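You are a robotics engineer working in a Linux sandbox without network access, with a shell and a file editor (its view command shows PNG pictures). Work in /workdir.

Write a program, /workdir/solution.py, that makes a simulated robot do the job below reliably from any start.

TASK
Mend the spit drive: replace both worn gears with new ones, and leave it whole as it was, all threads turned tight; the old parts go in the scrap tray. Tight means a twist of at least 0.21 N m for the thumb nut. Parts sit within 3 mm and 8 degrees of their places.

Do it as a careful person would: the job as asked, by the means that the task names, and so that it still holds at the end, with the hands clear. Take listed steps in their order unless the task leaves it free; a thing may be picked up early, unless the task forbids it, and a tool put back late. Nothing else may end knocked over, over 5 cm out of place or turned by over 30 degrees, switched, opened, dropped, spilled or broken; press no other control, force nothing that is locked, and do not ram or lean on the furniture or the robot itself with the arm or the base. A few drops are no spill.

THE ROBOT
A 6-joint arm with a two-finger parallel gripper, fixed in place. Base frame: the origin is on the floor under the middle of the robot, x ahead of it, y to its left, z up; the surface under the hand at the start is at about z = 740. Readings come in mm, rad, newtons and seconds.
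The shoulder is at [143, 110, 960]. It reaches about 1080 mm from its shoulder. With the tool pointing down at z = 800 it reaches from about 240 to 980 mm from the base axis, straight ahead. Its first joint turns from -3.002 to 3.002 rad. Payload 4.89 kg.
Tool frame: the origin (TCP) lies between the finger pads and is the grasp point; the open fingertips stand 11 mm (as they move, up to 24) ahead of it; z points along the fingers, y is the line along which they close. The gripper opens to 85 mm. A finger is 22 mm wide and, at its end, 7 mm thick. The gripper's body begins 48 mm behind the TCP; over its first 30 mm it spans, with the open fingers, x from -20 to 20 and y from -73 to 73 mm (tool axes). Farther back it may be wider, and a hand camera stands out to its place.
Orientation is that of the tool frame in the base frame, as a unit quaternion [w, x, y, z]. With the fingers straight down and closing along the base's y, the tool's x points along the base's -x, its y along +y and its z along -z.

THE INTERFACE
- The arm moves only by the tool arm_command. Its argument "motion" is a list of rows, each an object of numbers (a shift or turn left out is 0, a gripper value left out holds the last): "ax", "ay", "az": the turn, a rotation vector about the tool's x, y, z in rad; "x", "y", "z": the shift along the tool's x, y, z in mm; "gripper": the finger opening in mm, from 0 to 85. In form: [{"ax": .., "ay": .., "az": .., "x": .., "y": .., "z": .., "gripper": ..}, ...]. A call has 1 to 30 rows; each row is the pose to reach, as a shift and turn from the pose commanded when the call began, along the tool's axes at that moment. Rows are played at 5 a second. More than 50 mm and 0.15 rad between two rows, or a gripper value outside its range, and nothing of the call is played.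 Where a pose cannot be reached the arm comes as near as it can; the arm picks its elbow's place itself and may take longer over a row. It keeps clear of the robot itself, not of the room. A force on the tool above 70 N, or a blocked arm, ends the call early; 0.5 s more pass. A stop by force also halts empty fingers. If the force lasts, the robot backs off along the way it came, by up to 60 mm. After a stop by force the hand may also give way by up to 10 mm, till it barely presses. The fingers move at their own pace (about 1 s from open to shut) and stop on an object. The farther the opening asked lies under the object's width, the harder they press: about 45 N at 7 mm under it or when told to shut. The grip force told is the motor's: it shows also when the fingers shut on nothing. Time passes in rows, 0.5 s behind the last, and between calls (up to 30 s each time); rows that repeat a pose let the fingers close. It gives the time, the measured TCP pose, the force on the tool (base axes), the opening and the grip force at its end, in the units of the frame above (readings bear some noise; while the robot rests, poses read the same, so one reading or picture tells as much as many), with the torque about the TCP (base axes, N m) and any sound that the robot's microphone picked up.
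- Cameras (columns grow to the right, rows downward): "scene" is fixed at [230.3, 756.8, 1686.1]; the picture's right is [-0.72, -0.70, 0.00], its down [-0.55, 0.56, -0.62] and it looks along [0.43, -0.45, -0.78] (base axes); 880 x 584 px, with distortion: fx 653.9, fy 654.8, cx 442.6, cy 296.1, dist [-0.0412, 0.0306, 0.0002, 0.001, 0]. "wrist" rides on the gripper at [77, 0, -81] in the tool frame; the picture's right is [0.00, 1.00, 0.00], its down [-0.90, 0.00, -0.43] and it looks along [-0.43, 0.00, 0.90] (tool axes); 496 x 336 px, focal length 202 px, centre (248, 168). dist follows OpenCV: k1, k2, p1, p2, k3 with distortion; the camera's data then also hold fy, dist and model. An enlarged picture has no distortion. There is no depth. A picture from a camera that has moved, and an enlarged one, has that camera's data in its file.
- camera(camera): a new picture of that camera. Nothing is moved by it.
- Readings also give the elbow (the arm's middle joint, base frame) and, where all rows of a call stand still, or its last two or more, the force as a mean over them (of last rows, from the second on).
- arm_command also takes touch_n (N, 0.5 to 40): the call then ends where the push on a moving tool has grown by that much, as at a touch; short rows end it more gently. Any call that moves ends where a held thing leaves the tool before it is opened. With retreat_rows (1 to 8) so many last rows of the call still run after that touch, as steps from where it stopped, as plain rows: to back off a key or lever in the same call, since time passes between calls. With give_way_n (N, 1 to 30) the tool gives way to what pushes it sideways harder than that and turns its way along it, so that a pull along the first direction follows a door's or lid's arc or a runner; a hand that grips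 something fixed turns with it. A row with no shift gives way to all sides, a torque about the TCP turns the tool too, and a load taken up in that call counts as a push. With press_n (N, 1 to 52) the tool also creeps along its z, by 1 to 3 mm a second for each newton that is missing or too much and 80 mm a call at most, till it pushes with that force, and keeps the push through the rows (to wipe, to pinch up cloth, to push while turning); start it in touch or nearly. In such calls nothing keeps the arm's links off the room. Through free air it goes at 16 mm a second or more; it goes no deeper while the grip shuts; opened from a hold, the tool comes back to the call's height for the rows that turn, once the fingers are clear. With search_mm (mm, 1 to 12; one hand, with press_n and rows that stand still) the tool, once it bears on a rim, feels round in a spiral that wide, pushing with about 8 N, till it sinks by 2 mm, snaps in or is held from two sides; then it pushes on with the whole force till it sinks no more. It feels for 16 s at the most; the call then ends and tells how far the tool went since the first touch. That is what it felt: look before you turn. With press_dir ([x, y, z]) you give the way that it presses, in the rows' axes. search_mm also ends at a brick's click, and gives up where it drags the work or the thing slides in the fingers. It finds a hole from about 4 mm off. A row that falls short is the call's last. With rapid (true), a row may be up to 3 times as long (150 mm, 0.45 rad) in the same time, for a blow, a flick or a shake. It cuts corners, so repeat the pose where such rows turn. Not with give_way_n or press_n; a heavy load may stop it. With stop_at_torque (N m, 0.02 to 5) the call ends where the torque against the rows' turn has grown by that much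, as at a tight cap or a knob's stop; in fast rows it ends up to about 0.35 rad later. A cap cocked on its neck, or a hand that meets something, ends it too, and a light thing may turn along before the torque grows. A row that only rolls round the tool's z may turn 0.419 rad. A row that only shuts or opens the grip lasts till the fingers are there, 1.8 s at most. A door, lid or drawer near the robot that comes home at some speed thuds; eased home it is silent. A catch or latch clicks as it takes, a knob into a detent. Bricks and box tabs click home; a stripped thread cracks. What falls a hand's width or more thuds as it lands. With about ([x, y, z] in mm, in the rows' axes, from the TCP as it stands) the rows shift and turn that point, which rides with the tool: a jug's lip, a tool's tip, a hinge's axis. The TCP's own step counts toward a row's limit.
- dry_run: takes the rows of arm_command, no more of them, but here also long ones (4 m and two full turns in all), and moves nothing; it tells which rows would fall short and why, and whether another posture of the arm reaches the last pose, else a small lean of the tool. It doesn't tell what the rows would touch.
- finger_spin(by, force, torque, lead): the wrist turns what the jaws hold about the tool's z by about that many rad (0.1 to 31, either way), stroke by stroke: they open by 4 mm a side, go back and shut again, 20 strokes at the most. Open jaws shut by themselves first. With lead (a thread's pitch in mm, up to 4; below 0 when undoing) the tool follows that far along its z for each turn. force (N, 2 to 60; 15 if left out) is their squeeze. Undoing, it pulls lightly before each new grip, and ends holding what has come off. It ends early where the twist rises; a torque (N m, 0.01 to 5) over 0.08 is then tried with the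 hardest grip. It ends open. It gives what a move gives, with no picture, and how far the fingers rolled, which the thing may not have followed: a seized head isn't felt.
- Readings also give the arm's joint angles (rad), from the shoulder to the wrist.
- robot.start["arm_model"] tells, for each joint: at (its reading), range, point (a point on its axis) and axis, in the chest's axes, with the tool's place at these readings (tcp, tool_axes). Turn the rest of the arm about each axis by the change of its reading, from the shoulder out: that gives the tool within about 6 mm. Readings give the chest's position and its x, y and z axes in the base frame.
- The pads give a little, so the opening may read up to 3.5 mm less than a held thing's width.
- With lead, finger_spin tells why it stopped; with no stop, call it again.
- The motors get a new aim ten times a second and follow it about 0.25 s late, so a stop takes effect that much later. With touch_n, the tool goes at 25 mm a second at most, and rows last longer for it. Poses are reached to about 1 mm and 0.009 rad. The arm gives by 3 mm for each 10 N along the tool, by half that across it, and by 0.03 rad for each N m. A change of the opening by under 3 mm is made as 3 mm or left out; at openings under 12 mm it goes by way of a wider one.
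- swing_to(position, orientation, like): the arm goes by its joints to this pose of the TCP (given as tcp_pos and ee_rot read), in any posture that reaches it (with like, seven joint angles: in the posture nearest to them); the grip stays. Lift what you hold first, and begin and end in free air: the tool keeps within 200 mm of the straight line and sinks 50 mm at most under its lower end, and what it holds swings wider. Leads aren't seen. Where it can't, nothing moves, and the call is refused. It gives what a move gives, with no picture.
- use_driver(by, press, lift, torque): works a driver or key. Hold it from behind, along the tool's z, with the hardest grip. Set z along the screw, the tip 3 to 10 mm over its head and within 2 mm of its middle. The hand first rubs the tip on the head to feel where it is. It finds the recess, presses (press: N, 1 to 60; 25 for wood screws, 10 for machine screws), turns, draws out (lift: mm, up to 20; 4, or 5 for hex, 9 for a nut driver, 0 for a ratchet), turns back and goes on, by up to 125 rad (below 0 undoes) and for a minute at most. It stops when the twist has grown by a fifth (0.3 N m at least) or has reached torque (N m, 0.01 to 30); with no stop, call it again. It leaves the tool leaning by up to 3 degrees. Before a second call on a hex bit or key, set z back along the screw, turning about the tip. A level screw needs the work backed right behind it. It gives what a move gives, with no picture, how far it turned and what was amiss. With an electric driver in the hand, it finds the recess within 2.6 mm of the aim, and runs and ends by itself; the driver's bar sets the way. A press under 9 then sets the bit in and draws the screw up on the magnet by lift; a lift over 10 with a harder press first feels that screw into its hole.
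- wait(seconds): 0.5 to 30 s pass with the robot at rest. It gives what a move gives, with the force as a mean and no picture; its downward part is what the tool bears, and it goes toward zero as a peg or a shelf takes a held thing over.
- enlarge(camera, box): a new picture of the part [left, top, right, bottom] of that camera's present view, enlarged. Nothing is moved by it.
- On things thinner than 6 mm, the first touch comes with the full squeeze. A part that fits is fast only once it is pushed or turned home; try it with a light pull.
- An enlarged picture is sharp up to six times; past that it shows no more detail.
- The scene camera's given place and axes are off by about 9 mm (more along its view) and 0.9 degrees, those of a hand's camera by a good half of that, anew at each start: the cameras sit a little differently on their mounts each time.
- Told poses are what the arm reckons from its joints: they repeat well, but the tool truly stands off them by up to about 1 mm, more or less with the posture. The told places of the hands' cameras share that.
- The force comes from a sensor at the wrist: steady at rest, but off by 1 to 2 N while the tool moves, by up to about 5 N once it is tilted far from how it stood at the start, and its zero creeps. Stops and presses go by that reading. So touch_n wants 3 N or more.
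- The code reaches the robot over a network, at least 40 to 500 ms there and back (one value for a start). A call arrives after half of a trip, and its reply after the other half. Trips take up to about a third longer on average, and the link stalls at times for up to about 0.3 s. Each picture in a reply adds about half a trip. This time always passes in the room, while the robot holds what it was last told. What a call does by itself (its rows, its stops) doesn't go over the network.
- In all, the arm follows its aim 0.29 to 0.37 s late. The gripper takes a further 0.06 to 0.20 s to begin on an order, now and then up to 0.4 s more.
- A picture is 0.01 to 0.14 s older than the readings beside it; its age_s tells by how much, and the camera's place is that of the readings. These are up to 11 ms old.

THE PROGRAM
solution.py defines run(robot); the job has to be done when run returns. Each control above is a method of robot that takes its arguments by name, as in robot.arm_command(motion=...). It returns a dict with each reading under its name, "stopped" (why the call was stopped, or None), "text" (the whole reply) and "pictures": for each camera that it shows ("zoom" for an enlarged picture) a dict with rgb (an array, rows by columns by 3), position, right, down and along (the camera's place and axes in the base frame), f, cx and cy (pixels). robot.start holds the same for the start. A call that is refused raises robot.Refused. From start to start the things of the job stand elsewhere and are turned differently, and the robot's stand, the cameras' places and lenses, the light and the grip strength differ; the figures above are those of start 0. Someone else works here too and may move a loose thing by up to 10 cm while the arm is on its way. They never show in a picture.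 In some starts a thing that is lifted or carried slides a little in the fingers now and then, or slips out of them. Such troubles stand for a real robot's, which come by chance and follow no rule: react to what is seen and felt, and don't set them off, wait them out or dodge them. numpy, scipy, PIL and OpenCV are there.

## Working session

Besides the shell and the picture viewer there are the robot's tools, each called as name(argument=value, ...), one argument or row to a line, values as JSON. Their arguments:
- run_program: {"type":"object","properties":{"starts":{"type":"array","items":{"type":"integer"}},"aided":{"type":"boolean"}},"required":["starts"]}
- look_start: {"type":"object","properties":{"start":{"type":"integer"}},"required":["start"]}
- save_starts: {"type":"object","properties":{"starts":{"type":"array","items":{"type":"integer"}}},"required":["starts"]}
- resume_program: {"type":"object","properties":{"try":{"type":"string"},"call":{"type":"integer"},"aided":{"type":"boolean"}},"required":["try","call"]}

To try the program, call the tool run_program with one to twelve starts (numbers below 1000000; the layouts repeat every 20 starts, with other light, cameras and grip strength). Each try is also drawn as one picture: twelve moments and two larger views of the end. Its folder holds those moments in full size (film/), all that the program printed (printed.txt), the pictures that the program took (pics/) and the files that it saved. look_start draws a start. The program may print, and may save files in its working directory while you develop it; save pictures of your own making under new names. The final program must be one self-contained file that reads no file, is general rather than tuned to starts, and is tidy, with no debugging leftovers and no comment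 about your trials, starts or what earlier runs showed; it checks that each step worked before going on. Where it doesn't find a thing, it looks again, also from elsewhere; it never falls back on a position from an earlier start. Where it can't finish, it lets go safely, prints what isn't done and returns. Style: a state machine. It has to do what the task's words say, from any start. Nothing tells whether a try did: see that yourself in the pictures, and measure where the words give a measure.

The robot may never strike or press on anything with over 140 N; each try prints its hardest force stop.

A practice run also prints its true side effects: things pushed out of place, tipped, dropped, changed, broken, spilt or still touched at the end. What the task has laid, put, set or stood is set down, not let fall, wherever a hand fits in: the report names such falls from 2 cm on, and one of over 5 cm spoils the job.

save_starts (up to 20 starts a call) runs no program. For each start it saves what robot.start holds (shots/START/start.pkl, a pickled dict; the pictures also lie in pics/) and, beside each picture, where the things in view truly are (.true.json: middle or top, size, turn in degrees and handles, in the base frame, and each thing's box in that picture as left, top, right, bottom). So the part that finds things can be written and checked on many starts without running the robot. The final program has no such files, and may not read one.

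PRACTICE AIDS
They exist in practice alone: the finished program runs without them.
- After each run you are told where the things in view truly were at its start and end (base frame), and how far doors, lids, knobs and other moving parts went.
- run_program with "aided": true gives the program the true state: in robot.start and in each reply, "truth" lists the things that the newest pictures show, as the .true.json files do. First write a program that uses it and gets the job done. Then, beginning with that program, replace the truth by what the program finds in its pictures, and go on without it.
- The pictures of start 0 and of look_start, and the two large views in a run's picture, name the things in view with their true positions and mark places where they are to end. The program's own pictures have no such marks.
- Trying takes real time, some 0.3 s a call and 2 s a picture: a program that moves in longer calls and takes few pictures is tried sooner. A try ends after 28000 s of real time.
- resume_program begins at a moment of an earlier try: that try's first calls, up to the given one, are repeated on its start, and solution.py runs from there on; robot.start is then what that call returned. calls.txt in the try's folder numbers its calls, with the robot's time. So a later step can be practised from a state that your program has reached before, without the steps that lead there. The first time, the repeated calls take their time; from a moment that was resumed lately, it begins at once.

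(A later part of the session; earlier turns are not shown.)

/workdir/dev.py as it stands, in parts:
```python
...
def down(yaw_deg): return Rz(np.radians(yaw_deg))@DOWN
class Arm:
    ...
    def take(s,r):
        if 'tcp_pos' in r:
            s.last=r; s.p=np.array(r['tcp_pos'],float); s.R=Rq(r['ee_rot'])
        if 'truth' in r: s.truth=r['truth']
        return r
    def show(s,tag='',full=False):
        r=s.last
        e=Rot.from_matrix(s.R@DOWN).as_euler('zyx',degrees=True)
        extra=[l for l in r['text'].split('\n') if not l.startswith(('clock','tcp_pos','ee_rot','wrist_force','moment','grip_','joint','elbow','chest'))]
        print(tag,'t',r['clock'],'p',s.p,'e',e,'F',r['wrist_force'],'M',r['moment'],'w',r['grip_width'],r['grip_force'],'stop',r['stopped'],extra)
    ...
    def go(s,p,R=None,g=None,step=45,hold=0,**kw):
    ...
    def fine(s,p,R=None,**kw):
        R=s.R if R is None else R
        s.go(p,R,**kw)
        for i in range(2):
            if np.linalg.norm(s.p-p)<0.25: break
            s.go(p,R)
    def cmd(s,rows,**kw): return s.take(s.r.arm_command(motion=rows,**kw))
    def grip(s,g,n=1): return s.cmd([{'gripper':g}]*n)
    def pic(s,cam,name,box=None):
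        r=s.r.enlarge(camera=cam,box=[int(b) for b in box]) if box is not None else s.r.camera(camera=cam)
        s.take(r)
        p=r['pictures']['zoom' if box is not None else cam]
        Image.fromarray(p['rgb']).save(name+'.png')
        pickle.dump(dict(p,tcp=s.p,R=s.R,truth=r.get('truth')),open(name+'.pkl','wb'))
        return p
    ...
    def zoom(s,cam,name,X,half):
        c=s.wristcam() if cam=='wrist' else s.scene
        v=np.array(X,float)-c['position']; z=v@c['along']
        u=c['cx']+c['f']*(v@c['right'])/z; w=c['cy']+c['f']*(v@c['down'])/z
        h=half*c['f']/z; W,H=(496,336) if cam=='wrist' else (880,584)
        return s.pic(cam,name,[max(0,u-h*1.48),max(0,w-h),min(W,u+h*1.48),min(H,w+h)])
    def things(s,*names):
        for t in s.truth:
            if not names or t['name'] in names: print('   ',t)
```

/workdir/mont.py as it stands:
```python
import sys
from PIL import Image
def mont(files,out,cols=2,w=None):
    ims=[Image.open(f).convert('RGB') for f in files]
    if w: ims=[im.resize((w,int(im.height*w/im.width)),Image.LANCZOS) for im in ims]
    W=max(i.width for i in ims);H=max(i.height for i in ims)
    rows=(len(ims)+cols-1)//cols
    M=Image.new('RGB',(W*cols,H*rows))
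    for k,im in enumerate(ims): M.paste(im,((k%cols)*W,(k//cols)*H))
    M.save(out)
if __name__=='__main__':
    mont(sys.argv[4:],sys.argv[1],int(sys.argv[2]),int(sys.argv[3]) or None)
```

```bash
cd /workdir; R=runs/007_start4; tail -1 $R/calls.txt; cat $R/printed.txt | cut -c1-170;python3 mont.py pics/a.png 3 580 $R/k0.png $R/k1.png $R/k2.png $R/k3.png $R/k4.png $R/k50.png $R/k60.png $R/k61.png $R/k7.png $R/k8.png $R/k9.png $R/k10.png
```

```text
149 579.5 s enlarge
touch t 521.5 p [365.6 479.5 769.5] e [-0.23  0.34  0.12] F [-0.4, -0.1, -1.8] M [-0.01, -0.05, 0.03] w 10.0 42.7 stop stopped in row 9: the force on the tool changed by 
    {'name': 'drive cover', 'centre': [365.0, 500.0, 753.0], 'size': [340.0, 80.0, 26.0], 'yaw': -91.0, 'tilt': 0, 'foot_top_z': [740.0, 766.0]}
 t 535.4 p [635.  563.2 785.3] e [ 0.  0. -0.] F [-0.4, -0.2, 0.9] M [0.01, -0.05, 0.01] w 29.2 0.1 stop None []
 t 538.1 p [634.8 564.  785.3] e [-0.    0.11  0.23] F [-2.3, 1.8, 1.0] M [0.08, -0.04, 0.02] w 14.8 25.0 stop None ['mean force: [-1.34, 1.51, 1.01]']
 t 539.7 p [634.9 563.8 793.6] e [-0.    0.23  0.23] F [-2.0, 2.1, -1.2] M [0.11, -0.04, 0.01] w 14.8 25.4 stop None []
 t 541.2 p [635.7 562.8 805. ] e [ 0.  0. -0.] F [-0.4, -0.3, -0.3] M [0.05, -0.06, 0.01] w 14.8 24.7 stop None []
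    {'name': 'spit gear', 'centre': [635.0, 605.0, 770.0], 'size': [53.0, 53.0, 45.0], 'yaw': -91.0, 'tilt': 0, 'foot_top_z': [748.0, 793.0]}
    {'name': 'spit gear', 'centre': [635.0, 521.0, 770.0], 'size': [53.0, 53.0, 45.0], 'yaw': -92.0, 'tilt': 0, 'foot_top_z': [748.0, 793.0]}
    {'name': 'spit gear', 'centre': [635.0, 437.0, 770.0], 'size': [53.0, 53.0, 45.0], 'yaw': -90.0, 'tilt': 0, 'foot_top_z': [748.0, 793.0]}
    {'name': 'worn gear', 'centre': [635.0, 562.0, 825.0], 'size': [41.0, 41.0, 24.0], 'yaw': -68.0, 'tilt': 0, 'foot_top_z': [813.0, 837.0]}
    {'name': 'worn gear', 'centre': [635.0, 479.0, 760.0], 'size': [41.0, 41.0, 24.0], 'yaw': -75.0, 'tilt': 0, 'foot_top_z': [748.0, 772.0]}
tray t 548.8 p [599.8 170.2 781. ] e [ 0.    0.11 -0.11] F [-0.4, -0.1, 1.2] M [0.01, -0.08, 0.02] w 14.8 25.6 stop stopped in row 10: the force on the tool changed by as
 t 560.0 p [634.4 479.2 784.9] e [ 0.  0. -0.] F [-0.4, 0.1, 0.7] M [-0.03, -0.07, 0.03] w 30.0 0.0 stop None []
 t 562.8 p [634.3 479.6 785. ] e [0.   0.   0.34] F [-0.4, 4.0, 0.6] M [0.09, -0.04, 0.02] w 14.8 24.2 stop None ['mean force: [-0.46, 2.97, 0.72]']
 t 564.3 p [634.3 479.6 793.6] e [-0.    0.23  0.23] F [-2.0, 2.1, -1.3] M [0.09, 0.01, 0.02] w 14.8 23.4 stop None []
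 t 565.8 p [634.4 479.5 805.2] e [0.   0.   0.11] F [-0.2, -0.2, 0.0] M [0.03, -0.03, 0.01] w 14.8 23.8 stop None []
    {'name': 'spit gear', 'centre': [635.0, 605.0, 770.0], 'size': [53.0, 53.0, 45.0], 'yaw': -91.0, 'tilt': 0, 'foot_top_z': [748.0, 793.0]}
    {'name': 'spit gear', 'centre': [635.0, 521.0, 770.0], 'size': [53.0, 53.0, 45.0], 'yaw': -93.0, 'tilt': 0, 'foot_top_z': [748.0, 793.0]}
    {'name': 'spit gear', 'centre': [635.0, 437.0, 770.0], 'size': [53.0, 53.0, 45.0], 'yaw': -92.0, 'tilt': 0, 'foot_top_z': [748.0, 793.0]}
    {'name': 'worn gear', 'centre': [636.0, 477.0, 825.0], 'size': [41.0, 41.0, 24.0], 'yaw': -68.0, 'tilt': 0, 'foot_top_z': [813.0, 837.0]}
tray t 572.5 p [600.3 220.2 781.1] e [ 0.    0.11 -0.  ] F [0.0, -0.1, 1.4] M [0.02, -0.03, 0.02] w 14.8 24.2 stop stopped in row 10: the force on the tool changed by as 
```

View /workdir/pics/a.png

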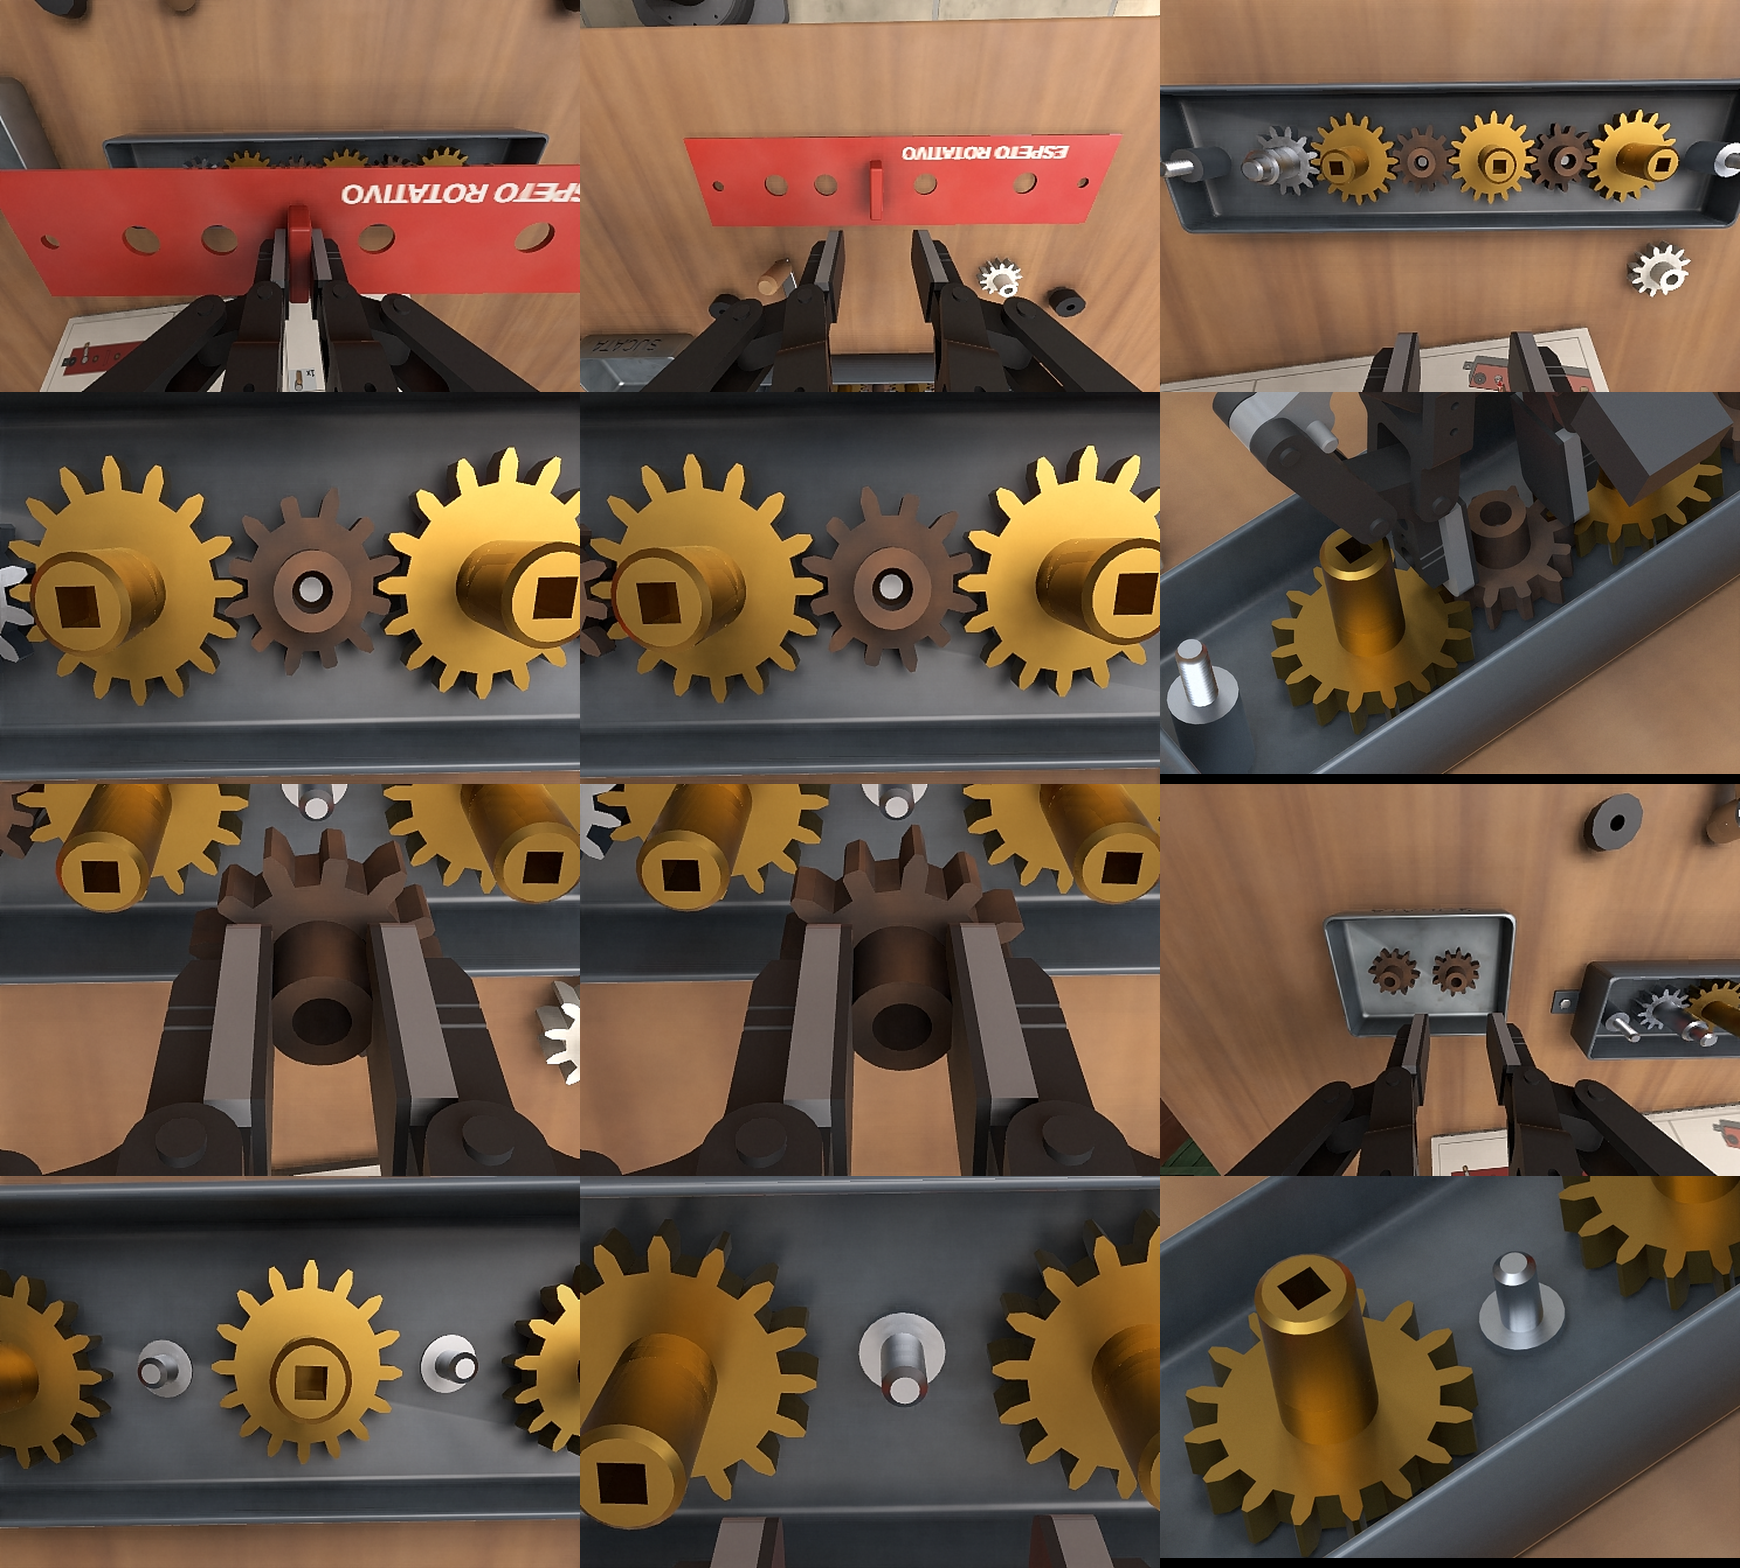

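```bash
cd /workdir; cat > solution.py <<'EOF'
import sys; sys.path.insert(0,'/workdir')
from dev import *
def run(robot):
    a=Arm(robot); a.scene=pickle.load(open('/workdir/shots/4/start.pkl','rb'))['pictures']['scene']
    a.take(robot.wait(seconds=0.5))
    for i,(x,y,yaw,py) in enumerate(((467,602,-8.7,563),(714,647,6.7,479))):
        a.go([x,y,850],down(yaw),g=30); a.fine([x,y,800],down(yaw)); a.zoom('wrist','g0%d'%i,[x,y,755],30)
        a.fine([x,y,777],down(yaw),step=8); a.grip(8,2); a.show()
        a.go([x,y,850]); a.go([635,py,850],down(0)); a.fine([635,py,810],down(0)); a.show()
        a.zoom('wrist','g1%d'%i,a.p+[0,0,-22],30); a.things('idler gear')
        a.go([635,py,780],down(0),step=2,touch_n=5); a.show('in')
        a.grip(28,2); a.go([635,py,850]); a.zoom('wrist','g2%d'%i,[635,py,760],40); a.things('idler gear','spit gear')
    a.go([365,479,850],down(-1),g=30); a.fine([365,479,800]); a.fine([365,479,769.5],step=8); a.grip(0,2); a.show()
    a.go([365,479,860]); a.go([635,479,860],down(0)); a.fine([635,479,835],down(0)); a.pic('wrist','g3'); a.things('drive cover')
    a.go([635,479,795],down(0),step=2,touch_n=6); a.show('cover'); a.pic('wrist','g4'); a.things('drive cover')
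EOF
```

```text
(no output)
```

resume_program(
  try="007_start4",
  call=149,
  aided=true,
)

```text
start 4: the program ran to its end; ended at 641 s after 52 calls; force stops 0; side effects: spit cover is still touched; picture: runs/008_start4/film.png
truly, at the start (base frame, mm): spit gear middle [635.0, 605.0, 770.0], turned -90.0 degrees; spit gear middle [635.0, 521.0, 770.0], turned -90.0 degrees; spit gear middle [635.0, 437.0, 770.0], turned -90.0 degrees; idler gear middle [714.0, 647.0, 752.0], turned -125.0 degrees; idler gear middle [467.0, 602.0, 752.0], turned -171.0 degrees; crank gear middle [634.0, 395.0, 773.0], turned -75.0 degrees; drive cover middle [635.0, 500.0, 787.0], turned -90.0 degrees; thumb nut middle [635.0, 654.0, 785.0], turned -90.0 degrees; thumb nut middle [635.0, 346.0, 785.0], turned -90.0 degrees; hand crank middle [611.0, 389.0, 814.0], turned -75.0 degrees; scrap tray top [600.0, 195.0, 744.0], turned -90.0 degrees
truly, at the end (base frame, mm): spit gear middle [635.0, 605.0, 770.0], turned -91.0 degrees; spit gear middle [635.0, 521.0, 770.0], turned -93.0 degrees; spit gear middle [635.0, 437.0, 770.0], turned -92.0 degrees; idler gear middle [635.0, 479.0, 760.0], turned -130.0 degrees; crank gear middle [635.0, 395.0, 773.0], turned -77.0 degrees; drive cover middle [635.0, 499.0, 787.0], turned -90.0 degrees; thumb nut middle [500.0, 678.0, 748.0], turned 89.0 degrees; thumb nut middle [499.0, 319.0, 748.0], turned -158.0 degrees; hand crank middle [471.0, 392.0, 762.0], turned -76.0 degrees; worn gear middle [599.0, 170.0, 756.0], turned -68.0 degrees; worn gear middle [601.0, 219.0, 756.0], turned -68.0 degrees; scrap tray top [600.0, 195.0, 744.0], turned -90.0 degrees; leaflet middle [891.0, 410.0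, 873.0], turned -81.0 degrees; scrap tray middle [600.0, 195.0, 755.0], turned -90.0 degrees
F [-0.1, 0.2, 1.0] M [-0.03, 0.0, 0.01] w 16.0 29.5 stop None ['mean force: [-0.17, -0.19, 0.88]']
 t 616.4 p [635.6 478.4 810.7] e [ 0.34  0.11 -0.  ] F [-0.6, -0.6, 0.6] M [0.06, -0.09, 0.02] w 16.0 29.1 stop None []
    {'name': 'idler gear', 'centre': [635.0, 477.0, 786.0], 'size': [41.0, 41.0, 24.0], 'yaw': -131.0, 'tilt': 0, 'foot_top_z': [773.0, 798.0]}
    {'name': 'idler gear', 'centre': [635.0, 563.0, 760.0], 'size': [41.0, 41.0, 24.0], 'yaw': -163.0, 'tilt': 0, 'foot_top_z': [748.0, 772.0]}
in t 618.9 p [635.7 479.7 799.4] e [ 0.34 -0.11  0.34] F [0.1, 0.7, 0.0] M [0.07, -0.02, 0.01] w 16.0 28.9 stop stopped in row 9: the force on the tool changed by as much as was asked; the commanded pose now lies on the row's line, as far along as the tool got ["stopped in row 9: the force on the tool changed by as much as was asked; the commanded pose now lies on the row's line, as far along as the tool got"]
    {'name': 'spit gear', 'centre': [635.0, 605.0, 770.0], 'size': [53.0, 53.0, 45.0], 'yaw': -91.0, 'tilt': 0, 'foot_top_z': [748.0, 793.0]}
    {'name': 'spit gear', 'centre': [635.0, 521.0, 770.0], 'size': [53.0, 53.0, 45.0], 'yaw': -93.0, 'tilt': 0, 'foot_top_z': [748.0, 793.0]}
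    {'name': 'spit gear', 'centre': [635.0, 437.0, 770.0], 'size': [53.0, 53.0, 45.0], 'yaw': -92.0, 'tilt': 0, 'foot_top_z': [748.0, 793.0]}
    {'name': 'idler gear', 'centre': [635.0, 479.0, 760.0], 'size': [41.0, 41.0, 24.0], 'yaw': -130.0, 'tilt': 0, 'foot_top_z': [748.0, 772.0]}
    {'name': 'idler gear', 'centre': [635.0, 563.0, 760.0], 'size': [41.0, 41.0, 24.0], 'yaw': -163.0, 'tilt': 0, 'foot_top_z': [748.0, 772.0]}
 t 630.2 p [365.3 479.  769.1] e [-1.26  0.23 -0.23] F [-0.3, -0.6, 0.6] M [0.18, -0.09, -0.02] w 10.0 42.5 stop None ['mean force: [-0.36, -0.34, 0.83]']
    {'name': 'drive cover', 'centre': [635.0, 498.0, 818.0], 'size': [340.0, 80.0, 26.0], 'yaw': -90.0, 'tilt': 0, 'foot_top_z': [805.0, 832.0]}
cover t 641.1 p [635.2 479.5 803.3] e [-0.11  0.   -0.  ] F [-0.5, -0.2, -0.2] M [0.0, -0.01, 0.1] w 10.0 42.9 stop stopped in row 19: the force on the tool changed by as much as was asked; the commanded pose now lies on the row's line, as far along as the tool got ["stopped in row 19: the force on the tool changed by as much as was asked; the commanded pose now lies on the row's line, as far along as the tool got"]
    {'name': 'drive cover', 'centre': [635.0, 499.0, 787.0], 'size': [340.0, 80.0, 26.0], 'yaw': -90.0, 'tilt': 0, 'foot_top_z': [774.0, 800.0]}
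```

```bash
cd /workdir; R=runs/008_start4; tail -1 $R/calls.txt; cat $R/printed.txt | cut -c1-150;python3 mont.py pics/a.png 4 440 $R/g00.png $R/g10.png $R/g20.png $R/g3.png $R/g01.png $R/g11.png $R/g21.png $R/g4.png
```

```text
201 641.2 s camera
 t 590.8 p [466.9 602.  776.6] e [-8.6  -0.23 -0.02] F [-0.2, -0.1, 0.4] M [0.01, -0.03, 0.02] w 14.8 31.1 stop None ['mean force: [-0.13, -0.04, 0.51
 t 596.4 p [634.6 563.  810.3] e [ 0.34 -0.23 -0.23] F [-0.4, -0.2, 0.3] M [0.01, -0.05, 0.03] w 14.8 30.8 stop None []
    {'name': 'idler gear', 'centre': [714.0, 647.0, 752.0], 'size': [41.0, 41.0, 24.0], 'yaw': -125.0, 'tilt': 0, 'foot_top_z': [740.0, 764.0]}
    {'name': 'idler gear', 'centre': [634.0, 562.0, 786.0], 'size': [41.0, 41.0, 24.0], 'yaw': -159.0, 'tilt': 0, 'foot_top_z': [774.0, 798.0]}
in t 599.0 p [635.8 564.  798.4] e [ 0.34 -0.34  0.  ] F [2.1, 2.5, -1.0] M [0.13, -0.14, 0.02] w 14.8 31.0 stop stopped in row 9: the force on the to
    {'name': 'spit gear', 'centre': [635.0, 605.0, 770.0], 'size': [53.0, 53.0, 45.0], 'yaw': -91.0, 'tilt': 0, 'foot_top_z': [748.0, 793.0]}
    {'name': 'spit gear', 'centre': [635.0, 521.0, 770.0], 'size': [53.0, 53.0, 45.0], 'yaw': -93.0, 'tilt': 0, 'foot_top_z': [748.0, 793.0]}
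    {'name': 'spit gear', 'centre': [635.0, 437.0, 770.0], 'size': [53.0, 53.0, 45.0], 'yaw': -92.0, 'tilt': 0, 'foot_top_z': [748.0, 793.0]}
    {'name': 'idler gear', 'centre': [714.0, 647.0, 752.0], 'size': [41.0, 41.0, 24.0], 'yaw': -125.0, 'tilt': 0, 'foot_top_z': [740.0, 764.0]}
    {'name': 'idler gear', 'centre': [635.0, 563.0, 760.0], 'size': [41.0, 41.0, 24.0], 'yaw': -163.0, 'tilt': 0, 'foot_top_z': [748.0, 772.0]}
 t 610.5 p [714.2 647.1 777. ] e [ 6.54 -0.13 -0.22] F [-0.1, 0.2, 1.0] M [-0.03, 0.0, 0.01] w 16.0 29.5 stop None ['mean force: [-0.17, -0.19, 0.88]'
 t 616.4 p [635.6 478.4 810.7] e [ 0.34  0.11 -0.  ] F [-0.6, -0.6, 0.6] M [0.06, -0.09, 0.02] w 16.0 29.1 stop None []
    {'name': 'idler gear', 'centre': [635.0, 477.0, 786.0], 'size': [41.0, 41.0, 24.0], 'yaw': -131.0, 'tilt': 0, 'foot_top_z': [773.0, 798.0]}
    {'name': 'idler gear', 'centre': [635.0, 563.0, 760.0], 'size': [41.0, 41.0, 24.0], 'yaw': -163.0, 'tilt': 0, 'foot_top_z': [748.0, 772.0]}
in t 618.9 p [635.7 479.7 799.4] e [ 0.34 -0.11  0.34] F [0.1, 0.7, 0.0] M [0.07, -0.02, 0.01] w 16.0 28.9 stop stopped in row 9: the force on the too
    {'name': 'spit gear', 'centre': [635.0, 605.0, 770.0], 'size': [53.0, 53.0, 45.0], 'yaw': -91.0, 'tilt': 0, 'foot_top_z': [748.0, 793.0]}
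    {'name': 'spit gear', 'centre': [635.0, 521.0, 770.0], 'size': [53.0, 53.0, 45.0], 'yaw': -93.0, 'tilt': 0, 'foot_top_z': [748.0, 793.0]}
    {'name': 'spit gear', 'centre': [635.0, 437.0, 770.0], 'size': [53.0, 53.0, 45.0], 'yaw': -92.0, 'tilt': 0, 'foot_top_z': [748.0, 793.0]}
    {'name': 'idler gear', 'centre': [635.0, 479.0, 760.0], 'size': [41.0, 41.0, 24.0], 'yaw': -130.0, 'tilt': 0, 'foot_top_z': [748.0, 772.0]}
    {'name': 'idler gear', 'centre': [635.0, 563.0, 760.0], 'size': [41.0, 41.0, 24.0], 'yaw': -163.0, 'tilt': 0, 'foot_top_z': [748.0, 772.0]}
 t 630.2 p [365.3 479.  769.1] e [-1.26  0.23 -0.23] F [-0.3, -0.6, 0.6] M [0.18, -0.09, -0.02] w 10.0 42.5 stop None ['mean force: [-0.36, -0.34, 0.8
    {'name': 'drive cover', 'centre': [635.0, 498.0, 818.0], 'size': [340.0, 80.0, 26.0], 'yaw': -90.0, 'tilt': 0, 'foot_top_z': [805.0, 832.0]}
cover t 641.1 p [635.2 479.5 803.3] e [-0.11  0.   -0.  ] F [-0.5, -0.2, -0.2] M [0.0, -0.01, 0.1] w 10.0 42.9 stop stopped in row 19: the force on th
    {'name': 'drive cover', 'centre': [635.0, 499.0, 787.0], 'size': [340.0, 80.0, 26.0], 'yaw': -90.0, 'tilt': 0, 'foot_top_z': [774.0, 800.0]}
```

View /workdir/pics/a.png

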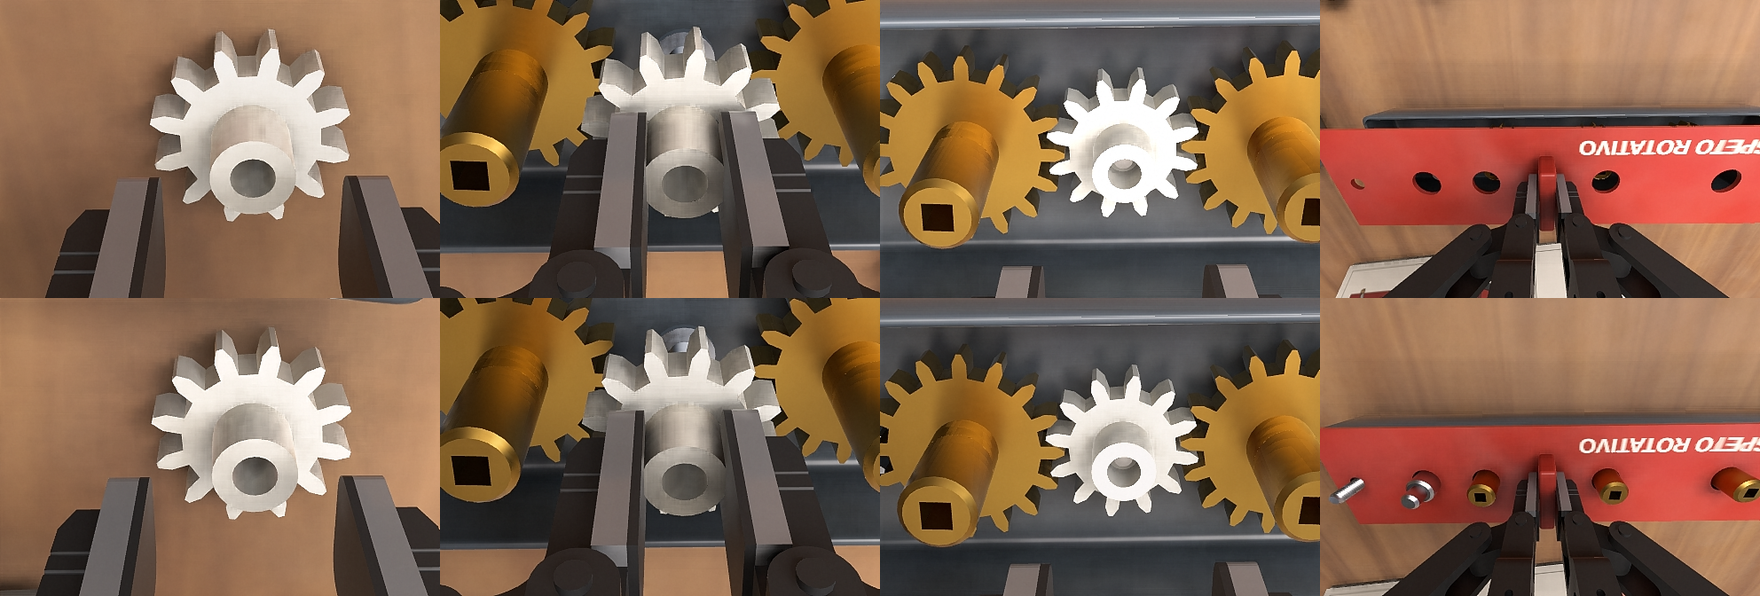

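```bash
cd /workdir; cat > solution.py <<'EOF'
import sys; sys.path.insert(0,'/workdir')
from dev import *
def run(robot):
    a=Arm(robot); a.scene=pickle.load(open('/workdir/shots/4/start.pkl','rb'))['pictures']['scene']
    a.take(robot.wait(seconds=0.5))
    a.grip(30,2); a.go([635,479,860])
    a.go([499,319,860],down(0),g=45); a.fine([499,319,800]); a.fine([499,319,766.5],step=10); a.grip(22,2); a.show()
    a.go([499,319,850]); a.go([635,346.5,850],down(100)); a.fine([635,346.7,828],down(100)); a.show()
    a.go([635,346.7,800],step=2,touch_n=5); a.show('touch'); a.pic('wrist','x'); a.things('thumb nut')
    a.cmd([{}]*4,press_n=5); a.show('press'); a.pic('wrist','x'); a.things('thumb nut')
    for k in range(14):
        a.cmd([{'az':0.4*j} for j in range(1,10)],press_n=4,stop_at_torque=0.15); a.show('stroke')
        if k<2: a.pic('wrist','x'); a.things('thumb nut')
        if a.last['stopped']: break
        a.grip(38); a.show(' open')
        a.cmd([{'az':-0.4*j} for j in range(1,10)]); a.show(' back')
        a.grip(22); a.show(' shut')
    a.pic('wrist','x'); a.things('thumb nut')
    for k in range(4):
        a.cmd([{'az':0.02*j} for j in range(1,4)]); a.show('tighten')
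        if abs(a.last['moment'][2])>0.3: break
    a.pic('wrist','x'); a.things('thumb nut')
EOF
```

```text
(no output)
```

resume_program(
  try="008_start4",
  call=201,
  aided=true,
)

```text
start 4: the program ran to its end; ended at 728 s after 52 calls; force stops 0; side effects: spit cover is still touched; spit nut1 is still touched; picture: runs/009_start4/film.png
truly, at the start (base frame, mm): spit gear middle [635.0, 605.0, 770.0], turned -90.0 degrees; spit gear middle [635.0, 521.0, 770.0], turned -90.0 degrees; spit gear middle [635.0, 437.0, 770.0], turned -90.0 degrees; idler gear middle [714.0, 647.0, 752.0], turned -125.0 degrees; idler gear middle [467.0, 602.0, 752.0], turned -171.0 degrees; crank gear middle [634.0, 395.0, 773.0], turned -75.0 degrees; drive cover middle [635.0, 500.0, 787.0], turned -90.0 degrees; thumb nut middle [635.0, 654.0, 785.0], turned -90.0 degrees; thumb nut middle [635.0, 346.0, 785.0], turned -90.0 degrees; hand crank middle [611.0, 389.0, 814.0], turned -75.0 degrees; scrap tray top [600.0, 195.0, 744.0], turned -90.0 degrees
truly, at the end (base frame, mm): spit gear middle [635.0, 605.0, 770.0], turned -91.0 degrees; spit gear middle [635.0, 521.0, 770.0], turned -93.0 degrees; spit gear middle [635.0, 437.0, 770.0], turned -92.0 degrees; crank gear middle [635.0, 395.0, 773.0], turned -77.0 degrees; drive cover middle [635.0, 499.0, 787.0], turned -90.0 degrees; thumb nut middle [500.0, 678.0, 748.0], turned 89.0 degrees; thumb nut middle [635.0, 346.0, 788.0], turned 55.0 degrees; hand crank middle [471.0, 392.0, 762.0], turned -76.0 degrees; worn gear middle [599.0, 170.0, 756.0], turned -68.0 degrees; worn gear middle [601.0, 219.0, 756.0], turned -68.0 degrees; scrap tray top [600.0, 195.0,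 744.0], turned -90.0 degrees; scrap tray middle [600.0, 195.0, 755.0], turned -90.0 degrees; leaflet middle [891.0, 410.0, 873.0], turned -81.0 degrees
[-106.51   -0.14   -0.18] F [2.6, 1.8, 2.8] M [0.08, 0.09, 0.04] w 29.6 33.2 stop None []
 open t 705.9 p [635.2 347.  803.4] e [-106.67   -0.07   -0.09] F [-0.3, -0.3, 0.8] M [0.03, -0.03, 0.01] w 38.0 0.1 stop None ['mean force: [-0.19, -0.26, 0.82]']
 back t 708.5 p [634.7 346.6 802.3] e [100.14  -0.09  -0.07] F [-0.3, -0.5, 0.6] M [0.07, -0.02, 0.02] w 38.0 0.0 stop None []
 shut t 710.7 p [635.2 346.5 802.4] e [100.23  -0.16   0.01] F [0.0, -0.3, 0.9] M [0.05, -0.03, 0.03] w 28.3 25.8 stop None ['mean force: [0.53, -0.22, 0.96]']
stroke t 713.5 p [635.4 347.4 802. ] e [-106.51   -0.16   -0.02] F [2.2, 2.4, 3.6] M [0.05, -0.01, 0.07] w 27.9 24.5 stop None []
 open t 715.5 p [635.4 347.4 802. ] e [-106.67   -0.16   -0.02] F [-0.2, -0.4, 0.9] M [0.05, -0.03, 0.05] w 38.0 0.1 stop None ['mean force: [0.15, -0.05, 1.18]']
 back t 718.0 p [634.6 346.6 800.8] e [99.9   0.06 -0.25] F [-0.1, 0.1, 1.0] M [-0.02, -0.01, 0.01] w 38.0 0.1 stop None []
 shut t 720.2 p [635.5 346.8 801.3] e [99.9  -0.01 -0.16] F [0.3, 0.0, 3.7] M [-0.02, -0.01, 0.02] w 29.6 42.7 stop None ['mean force: [0.73, 0.11, 2.38]']
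stroke t 722.0 p [635.2 347.  801.1] e [24.37 -0.16 -0.2 ] F [0.2, 0.3, 1.4] M [0.03, -0.04, -0.02] w 29.6 41.7 stop stopped in row 4: the torque grew by the amount asked; the commanded pose is now the measured one ['stopped in row 4: the torque grew by the amount asked; the commanded pose is now the measured one']
    {'name': 'thumb nut', 'centre': [500.0, 678.0, 748.0], 'size': [30.0, 30.0, 16.0], 'yaw': 89.0, 'tilt': 0, 'foot_top_z': [740.0, 756.0]}
    {'name': 'thumb nut', 'centre': [635.0, 346.0, 788.0], 'size': [30.0, 30.0, 16.0], 'yaw': 68.0, 'tilt': 0, 'foot_top_z': [780.0, 796.0]}
tighten t 723.6 p [635.2 347.  801. ] e [21.9  -0.16 -0.2 ] F [0.1, -0.7, 0.7] M [0.09, -0.01, 0.08] w 29.6 42.3 stop None []
tighten t 724.9 p [635.2 347.  801. ] e [18.53 -0.15 -0.21] F [-0.3, -0.4, 1.1] M [0.07, -0.05, 0.08] w 29.6 42.0 stop None []
tighten t 726.2 p [635.1 347.1 801. ] e [15.17 -0.26 -0.2 ] F [-0.4, -0.5, 1.0] M [0.08, -0.05, 0.09] w 29.6 42.0 stop None []
tighten t 727.7 p [635.1 347.1 801. ] e [11.59 -0.24 -0.09] F [0.1, -0.5, 1.0] M [0.06, 0.02, 0.09] w 29.6 42.2 stop None []
    {'name': 'thumb nut', 'centre': [500.0, 678.0, 748.0], 'size': [30.0, 30.0, 16.0], 'yaw': 89.0, 'tilt': 0, 'foot_top_z': [740.0, 756.0]}
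    {'name': 'thumb nut', 'centre': [635.0, 346.0, 788.0], 'size': [30.0, 30.0, 16.0], 'yaw': 55.0, 'tilt': 0, 'foot_top_z': [780.0, 796.0]}
```

```bash
cd /workdir; R=runs/009_start4; tail -1 $R/calls.txt; cat $R/printed.txt | grep -v "678.0" | cut -c1-190
```

```text
253 727.7 s camera
 t 655.5 p [498.9 319.2 766.9] e [-0.11 -0.12  0.69] F [-0.4, 0.0, 0.8] M [0.01, -0.04, 0.01] w 27.6 25.0 stop None ['mean force: [-0.3, -0.23, 0.85]']
 t 661.8 p [635.1 346.7 828. ] e [100.14  -0.15   0.18] F [-0.6, -0.2, 0.6] M [0.02, -0.11, 0.01] w 27.6 25.1 stop None []
touch t 664.7 p [635.3 345.9 811.5] e [100.14  -0.07   0.09] F [0.1, -1.0, 1.3] M [0.06, -0.05, 0.03] w 27.6 25.6 stop stopped in row 12: the force on the tool changed by as much as was aske
    {'name': 'thumb nut', 'centre': [635.0, 346.0, 792.0], 'size': [30.0, 30.0, 16.0], 'yaw': -58.0, 'tilt': 0, 'foot_top_z': [784.0, 800.0]}
press t 666.5 p [635.3 346.  811.5] e [100.14  -0.16   0.01] F [1.5, -3.1, 5.0] M [0.05, 0.05, 0.04] w 27.6 25.1 stop None ['mean force: [1.19, -2.55, 4.16]']
    {'name': 'thumb nut', 'centre': [635.0, 346.0, 792.0], 'size': [30.0, 30.0, 16.0], 'yaw': -58.0, 'tilt': 0, 'foot_top_z': [784.0, 800.0]}
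stroke t 669.5 p [635.6 347.8 810.9] e [-106.58   -0.16   -0.02] F [-0.3, 2.9, 5.0] M [0.04, 0.01, 0.06] w 27.6 25.2 stop None []
    {'name': 'thumb nut', 'centre': [635.0, 346.0, 792.0], 'size': [30.0, 30.0, 16.0], 'yaw': 95.0, 'tilt': 0, 'foot_top_z': [784.0, 800.0]}
 open t 671.2 p [635.6 347.8 810.9] e [-106.83    0.     -0.  ] F [-0.5, -0.4, 1.0] M [0.04, -0.08, 0.03] w 38.0 0.1 stop None ['mean force: [-0.43, -0.45, 1.01]']
 back t 673.8 p [635.1 346.9 809.9] e [100.14  -0.01  -0.16] F [0.0, -0.4, 0.8] M [0.04, -0.02, 0.02] w 38.0 0.1 stop None []
 shut t 675.8 p [635.4 346.9 810. ] e [100.14  -0.1   -0.23] F [0.1, -0.5, 1.1] M [0.05, -0.02, -0.01] w 29.6 41.9 stop None ['mean force: [0.39, -0.17, 0.85]']
stroke t 678.6 p [635.2 347.1 809.2] e [-106.51   -0.32   -0.05] F [0.1, -0.3, 3.5] M [0.07, 0.01, 0.05] w 29.6 41.6 stop None []
    {'name': 'thumb nut', 'centre': [635.0, 346.0, 791.0], 'size': [30.0, 30.0, 16.0], 'yaw': -111.0, 'tilt': 0, 'foot_top_z': [783.0, 799.0]}
 open t 680.1 p [634.7 346.6 807.6] e [-106.42   -0.14   -0.18] F [-0.3, -0.2, 1.1] M [0.03, -0.02, 0.02] w 38.4 0.0 stop None ['mean force: [0.03, -0.28, 1.45]']
 back t 682.7 p [634.7 346.5 807.8] e [99.98  0.16 -0.01] F [-0.2, -0.2, 0.7] M [0.02, -0.02, 0.03] w 38.4 0.0 stop None []
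 shut t 684.7 p [635.1 346.6 808. ] e [99.98 -0.01 -0.16] F [0.0, -0.1, 0.8] M [0.0, -0.02, 0.01] w 28.9 33.3 stop None ['mean force: [0.48, -0.01, 0.79]']
stroke t 687.7 p [634.9 346.4 807.2] e [-106.58   -0.09    0.07] F [0.0, 0.0, 3.6] M [0.02, 0.0, 0.04] w 28.3 25.8 stop None []
 open t 688.8 p [634.9 346.5 805.7] e [-106.26   -0.16   -0.02] F [-0.2, -0.1, 0.9] M [0.02, -0.02, 0.01] w 38.4 0.1 stop None ['mean force: [-0.06, 0.13, 1.19]']
 back t 691.4 p [634.8 346.5 805.8] e [100.14  -0.01  -0.16] F [0.1, -0.3, 0.8] M [0.03, 0.01, 0.02] w 38.4 0.1 stop None []
 shut t 692.7 p [635.3 346.6 806. ] e [100.14  -0.18  -0.15] F [0.7, -0.1, 0.9] M [0.03, 0.02, 0.02] w 29.6 33.4 stop None ['mean force: [0.95, 0.06, 0.85]']
stroke t 695.5 p [635.  347.4 805.4] e [-106.58   -0.41    0.02] F [2.4, 2.0, 3.4] M [0.05, 0.02, 0.06] w 29.6 33.5 stop None []
 open t 697.2 p [635.  347.4 805.4] e [-106.83   -0.32   -0.05] F [-0.4, -0.6, 1.0] M [0.07, -0.05, 0.02] w 38.0 0.1 stop None ['mean force: [-0.14, -0.43, 0.9]']
 back t 699.8 p [634.5 346.6 804. ] e [99.98  0.09  0.07] F [-0.6, -0.3, 0.7] M [0.05, -0.09, 0.04] w 38.0 0.1 stop None []
 shut t 701.3 p [635.2 347.  804.2] e [100.14   0.01   0.16] F [0.2, -0.2, 0.8] M [0.05, -0.02, 0.03] w 29.6 33.6 stop None ['mean force: [0.74, -0.06, 0.62]']
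stroke t 704.1 p [635.2 347.  803.4] e [-106.51   -0.14   -0.18] F [2.6, 1.8, 2.8] M [0.08, 0.09, 0.04] w 29.6 33.2 stop None []
 open t 705.9 p [635.2 347.  803.4] e [-106.67   -0.07   -0.09] F [-0.3, -0.3, 0.8] M [0.03, -0.03, 0.01] w 38.0 0.1 stop None ['mean force: [-0.19, -0.26, 0.82]']
 back t 708.5 p [634.7 346.6 802.3] e [100.14  -0.09  -0.07] F [-0.3, -0.5, 0.6] M [0.07, -0.02, 0.02] w 38.0 0.0 stop None []
 shut t 710.7 p [635.2 346.5 802.4] e [100.23  -0.16   0.01] F [0.0, -0.3, 0.9] M [0.05, -0.03, 0.03] w 28.3 25.8 stop None ['mean force: [0.53, -0.22, 0.96]']
stroke t 713.5 p [635.4 347.4 802. ] e [-106.51   -0.16   -0.02] F [2.2, 2.4, 3.6] M [0.05, -0.01, 0.07] w 27.9 24.5 stop None []
 open t 715.5 p [635.4 347.4 802. ] e [-106.67   -0.16   -0.02] F [-0.2, -0.4, 0.9] M [0.05, -0.03, 0.05] w 38.0 0.1 stop None ['mean force: [0.15, -0.05, 1.18]']
 back t 718.0 p [634.6 346.6 800.8] e [99.9   0.06 -0.25] F [-0.1, 0.1, 1.0] M [-0.02, -0.01, 0.01] w 38.0 0.1 stop None []
 shut t 720.2 p [635.5 346.8 801.3] e [99.9  -0.01 -0.16] F [0.3, 0.0, 3.7] M [-0.02, -0.01, 0.02] w 29.6 42.7 stop None ['mean force: [0.73, 0.11, 2.38]']
stroke t 722.0 p [635.2 347.  801.1] e [24.37 -0.16 -0.2 ] F [0.2, 0.3, 1.4] M [0.03, -0.04, -0.02] w 29.6 41.7 stop stopped in row 4: the torque grew by the amount asked; the commanded pose
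    {'name': 'thumb nut', 'centre': [635.0, 346.0, 788.0], 'size': [30.0, 30.0, 16.0], 'yaw': 68.0, 'tilt': 0, 'foot_top_z': [780.0, 796.0]}
tighten t 723.6 p [635.2 347.  801. ] e [21.9  -0.16 -0.2 ] F [0.1, -0.7, 0.7] M [0.09, -0.01, 0.08] w 29.6 42.3 stop None []
tighten t 724.9 p [635.2 347.  801. ] e [18.53 -0.15 -0.21] F [-0.3, -0.4, 1.1] M [0.07, -0.05, 0.08] w 29.6 42.0 stop None []
tighten t 726.2 p [635.1 347.1 801. ] e [15.17 -0.26 -0.2 ] F [-0.4, -0.5, 1.0] M [0.08, -0.05, 0.09] w 29.6 42.0 stop None []
tighten t 727.7 p [635.1 347.1 801. ] e [11.59 -0.24 -0.09] F [0.1, -0.5, 1.0] M [0.06, 0.02, 0.09] w 29.6 42.2 stop None []
    {'name': 'thumb nut', 'centre': [635.0, 346.0, 788.0], 'size': [30.0, 30.0, 16.0], 'yaw': 55.0, 'tilt': 0, 'foot_top_z': [780.0, 796.0]}
```

```bash
cd /workdir
cat > solution.py <<'EOF'
import sys; sys.path.insert(0,'/workdir')
from dev import *
def run(robot):
    a=Arm(robot); a.scene=pickle.load(open('/workdir/shots/4/start.pkl','rb'))['pictures']['scene']
    a.take(robot.wait(seconds=0.5))
    P=np.array([635.2,347,803.8])
    for k in range(8):
        a.grip(38)
        rows=a.rows(P,down(100),n=9)
        rv=(100-np.degrees(np.arctan2(a.R[0,1]*-1,a.R[1,1])))
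        n=int(np.ceil(abs(np.radians(rv))/0.41))
        a.cmd([{'az':-np.radians(rv)*j/n} for j in range(1,n+1)]); a.go(P,down(100)); a.grip(20); a.show(' shut')
        a.cmd([{'az':0.4*j} for j in range(1,10)],stop_at_torque=0.12); a.show('stroke')
        if a.last['stopped']: break
    a.pic('wrist','x'); a.things('thumb nut')
    for k in range(12):
        a.cmd([{'az':0.03*j} for j in range(1,4)]); a.show('tighten')
        if abs(a.last['moment'][2])>1.0: break
    a.pic('wrist','x'); a.things('thumb nut')
    a.grip(40); a.go([635,346,860])
    # crank
    a.go([495,398,860],down(14),g=45); a.zoom('wrist','c0',[480,395,760],45); a.zoom('scene','c1',[480,395,760],45)
    Rt=down(14)@Rot.from_euler('y',-16,degrees=True).as_matrix(); print(Rt)
    a.go([495,398,860],down(104),g=45); a.zoom('wrist','c2',[480,395,760],45)
EOF
```

```text
(no output)
```

resume_program(
  try="009_start4",
  call=253,
  aided=true,
)

```text
start 4: the program ran to its end; ended at 801 s after 47 calls; force stops 0; side effects: none; picture: runs/010_start4/film.png
truly, at the start (base frame, mm): spit gear middle [635.0, 605.0, 770.0], turned -90.0 degrees; spit gear middle [635.0, 521.0, 770.0], turned -90.0 degrees; spit gear middle [635.0, 437.0, 770.0], turned -90.0 degrees; idler gear middle [714.0, 647.0, 752.0], turned -125.0 degrees; idler gear middle [467.0, 602.0, 752.0], turned -171.0 degrees; crank gear middle [634.0, 395.0, 773.0], turned -75.0 degrees; drive cover middle [635.0, 500.0, 787.0], turned -90.0 degrees; thumb nut middle [635.0, 654.0, 785.0], turned -90.0 degrees; thumb nut middle [635.0, 346.0, 785.0], turned -90.0 degrees; hand crank middle [611.0, 389.0, 814.0], turned -75.0 degrees; scrap tray top [600.0, 195.0, 744.0], turned -90.0 degrees
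truly, at the end (base frame, mm): spit gear middle [635.0, 605.0, 770.0], turned -91.0 degrees; spit gear middle [635.0, 521.0, 770.0], turned -93.0 degrees; spit gear middle [635.0, 437.0, 770.0], turned -92.0 degrees; crank gear middle [635.0, 395.0, 773.0], turned -77.0 degrees; drive cover middle [635.0, 499.0, 787.0], turned -90.0 degrees; thumb nut middle [500.0, 678.0, 748.0], turned 89.0 degrees; thumb nut middle [635.0, 346.0, 785.0], turned -95.0 degrees; hand crank middle [471.0, 392.0, 762.0], turned -76.0 degrees; worn gear middle [599.0, 170.0, 756.0], turned -68.0 degrees; worn gear middle [601.0, 219.0, 756.0], turned -68.0 degrees; scrap tray middle [600.0, 195.0, 755.0], turned -90.0 degrees; leaflet middle [891.0, 410.0, 873.0], turned -81.0 degrees
rce: [0.42, -0.36, 0.98]']
stroke t 773.6 p [635.3 346.8 802.5] e [83.35 -0.09  0.24] F [-0.3, -1.1, 1.1] M [0.09, 0.0, -0.43] w 27.6 31.2 stop stopped in row 3: the torque grew by the amount asked; the commanded pose is now the measured one ['stopped in row 3: the torque grew by the amount asked; the commanded pose is now the measured one']
    {'name': 'thumb nut', 'centre': [500.0, 678.0, 748.0], 'size': [30.0, 30.0, 16.0], 'yaw': 89.0, 'tilt': 0, 'foot_top_z': [740.0, 756.0]}
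    {'name': 'thumb nut', 'centre': [635.0, 346.0, 785.0], 'size': [30.0, 30.0, 16.0], 'yaw': -74.0, 'tilt': 0, 'foot_top_z': [777.0, 793.0]}
tighten t 775.2 p [635.3 346.9 802.5] e [81.08 -0.17  0.15] F [-1.1, -0.7, 1.1] M [-0.01, -0.18, 0.57] w 27.6 40.4 stop None []
tighten t 777.5 p [635.3 346.9 802.4] e [75.62 -0.18  0.14] F [2.1, -0.8, -0.5] M [0.37, 0.06, 0.33] w 27.9 40.1 stop None []
tighten t 779.8 p [635.3 346.9 802.5] e [70.62 -0.21  0.29] F [2.0, -0.6, -4.5] M [0.4, 0.33, 0.38] w 27.9 40.8 stop None []
tighten t 781.1 p [635.3 347.  802.5] e [66.08 -0.19  0.12] F [-0.6, -0.5, -4.8] M [-0.25, -0.35, 0.78] w 27.9 41.5 stop None []
tighten t 782.5 p [635.4 347.1 802.5] e [61.02 -0.2   0.12] F [-0.5, -0.5, -4.4] M [0.02, -0.06, 0.88] w 28.3 41.0 stop None []
tighten t 783.8 p [635.5 347.3 802.4] e [55.95 -0.2   0.11] F [-0.2, -0.9, -4.1] M [-0.01, -0.06, 0.8] w 28.9 43.1 stop None []
tighten t 785.1 p [635.5 347.3 802.2] e [50.05 -0.31  0.15] F [1.8, 1.6, -4.5] M [-0.06, -0.09, 0.65] w 29.6 42.0 stop None []
tighten t 786.5 p [635.5 347.3 802.1] e [45.03 -0.36  0.03] F [0.4, -0.7, -4.3] M [0.11, 0.15, 0.49] w 29.6 42.6 stop None []
tighten t 787.8 p [635.6 347.3 802.1] e [39.52 -0.22  0.08] F [-0.4, -0.7, -4.1] M [-0.01, -0.04, 0.42] w 30.0 43.0 stop None []
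tighten t 789.1 p [635.5 347.2 802.1] e [33.97 -0.36 -0.01] F [1.7, 1.4, -4.2] M [0.09, -0.01, 0.25] w 29.6 42.8 stop None []
tighten t 790.5 p [635.5 347.2 802.1] e [28.96 -0.22  0.06] F [-0.2, -0.5, -4.1] M [0.08, 0.08, 0.17] w 29.2 43.0 stop None []
tighten t 791.8 p [635.6 347.2 802.2] e [23.54 -0.16 -0.2 ] F [-0.1, -0.9, -3.7] M [0.18, 0.06, 0.03] w 28.3 42.9 stop None []
    {'name': 'thumb nut', 'centre': [500.0, 678.0, 748.0], 'size': [30.0, 30.0, 16.0], 'yaw': 89.0, 'tilt': 0, 'foot_top_z': [740.0, 756.0]}
    {'name': 'thumb nut', 'centre': [635.0, 346.0, 785.0], 'size': [30.0, 30.0, 16.0], 'yaw': -95.0, 'tilt': 0, 'foot_top_z': [777.0, 793.0]}
[[-0.93 -0.24  0.27]
 [-0.23  0.97  0.07]
 [-0.28  0.   -0.96]]
```

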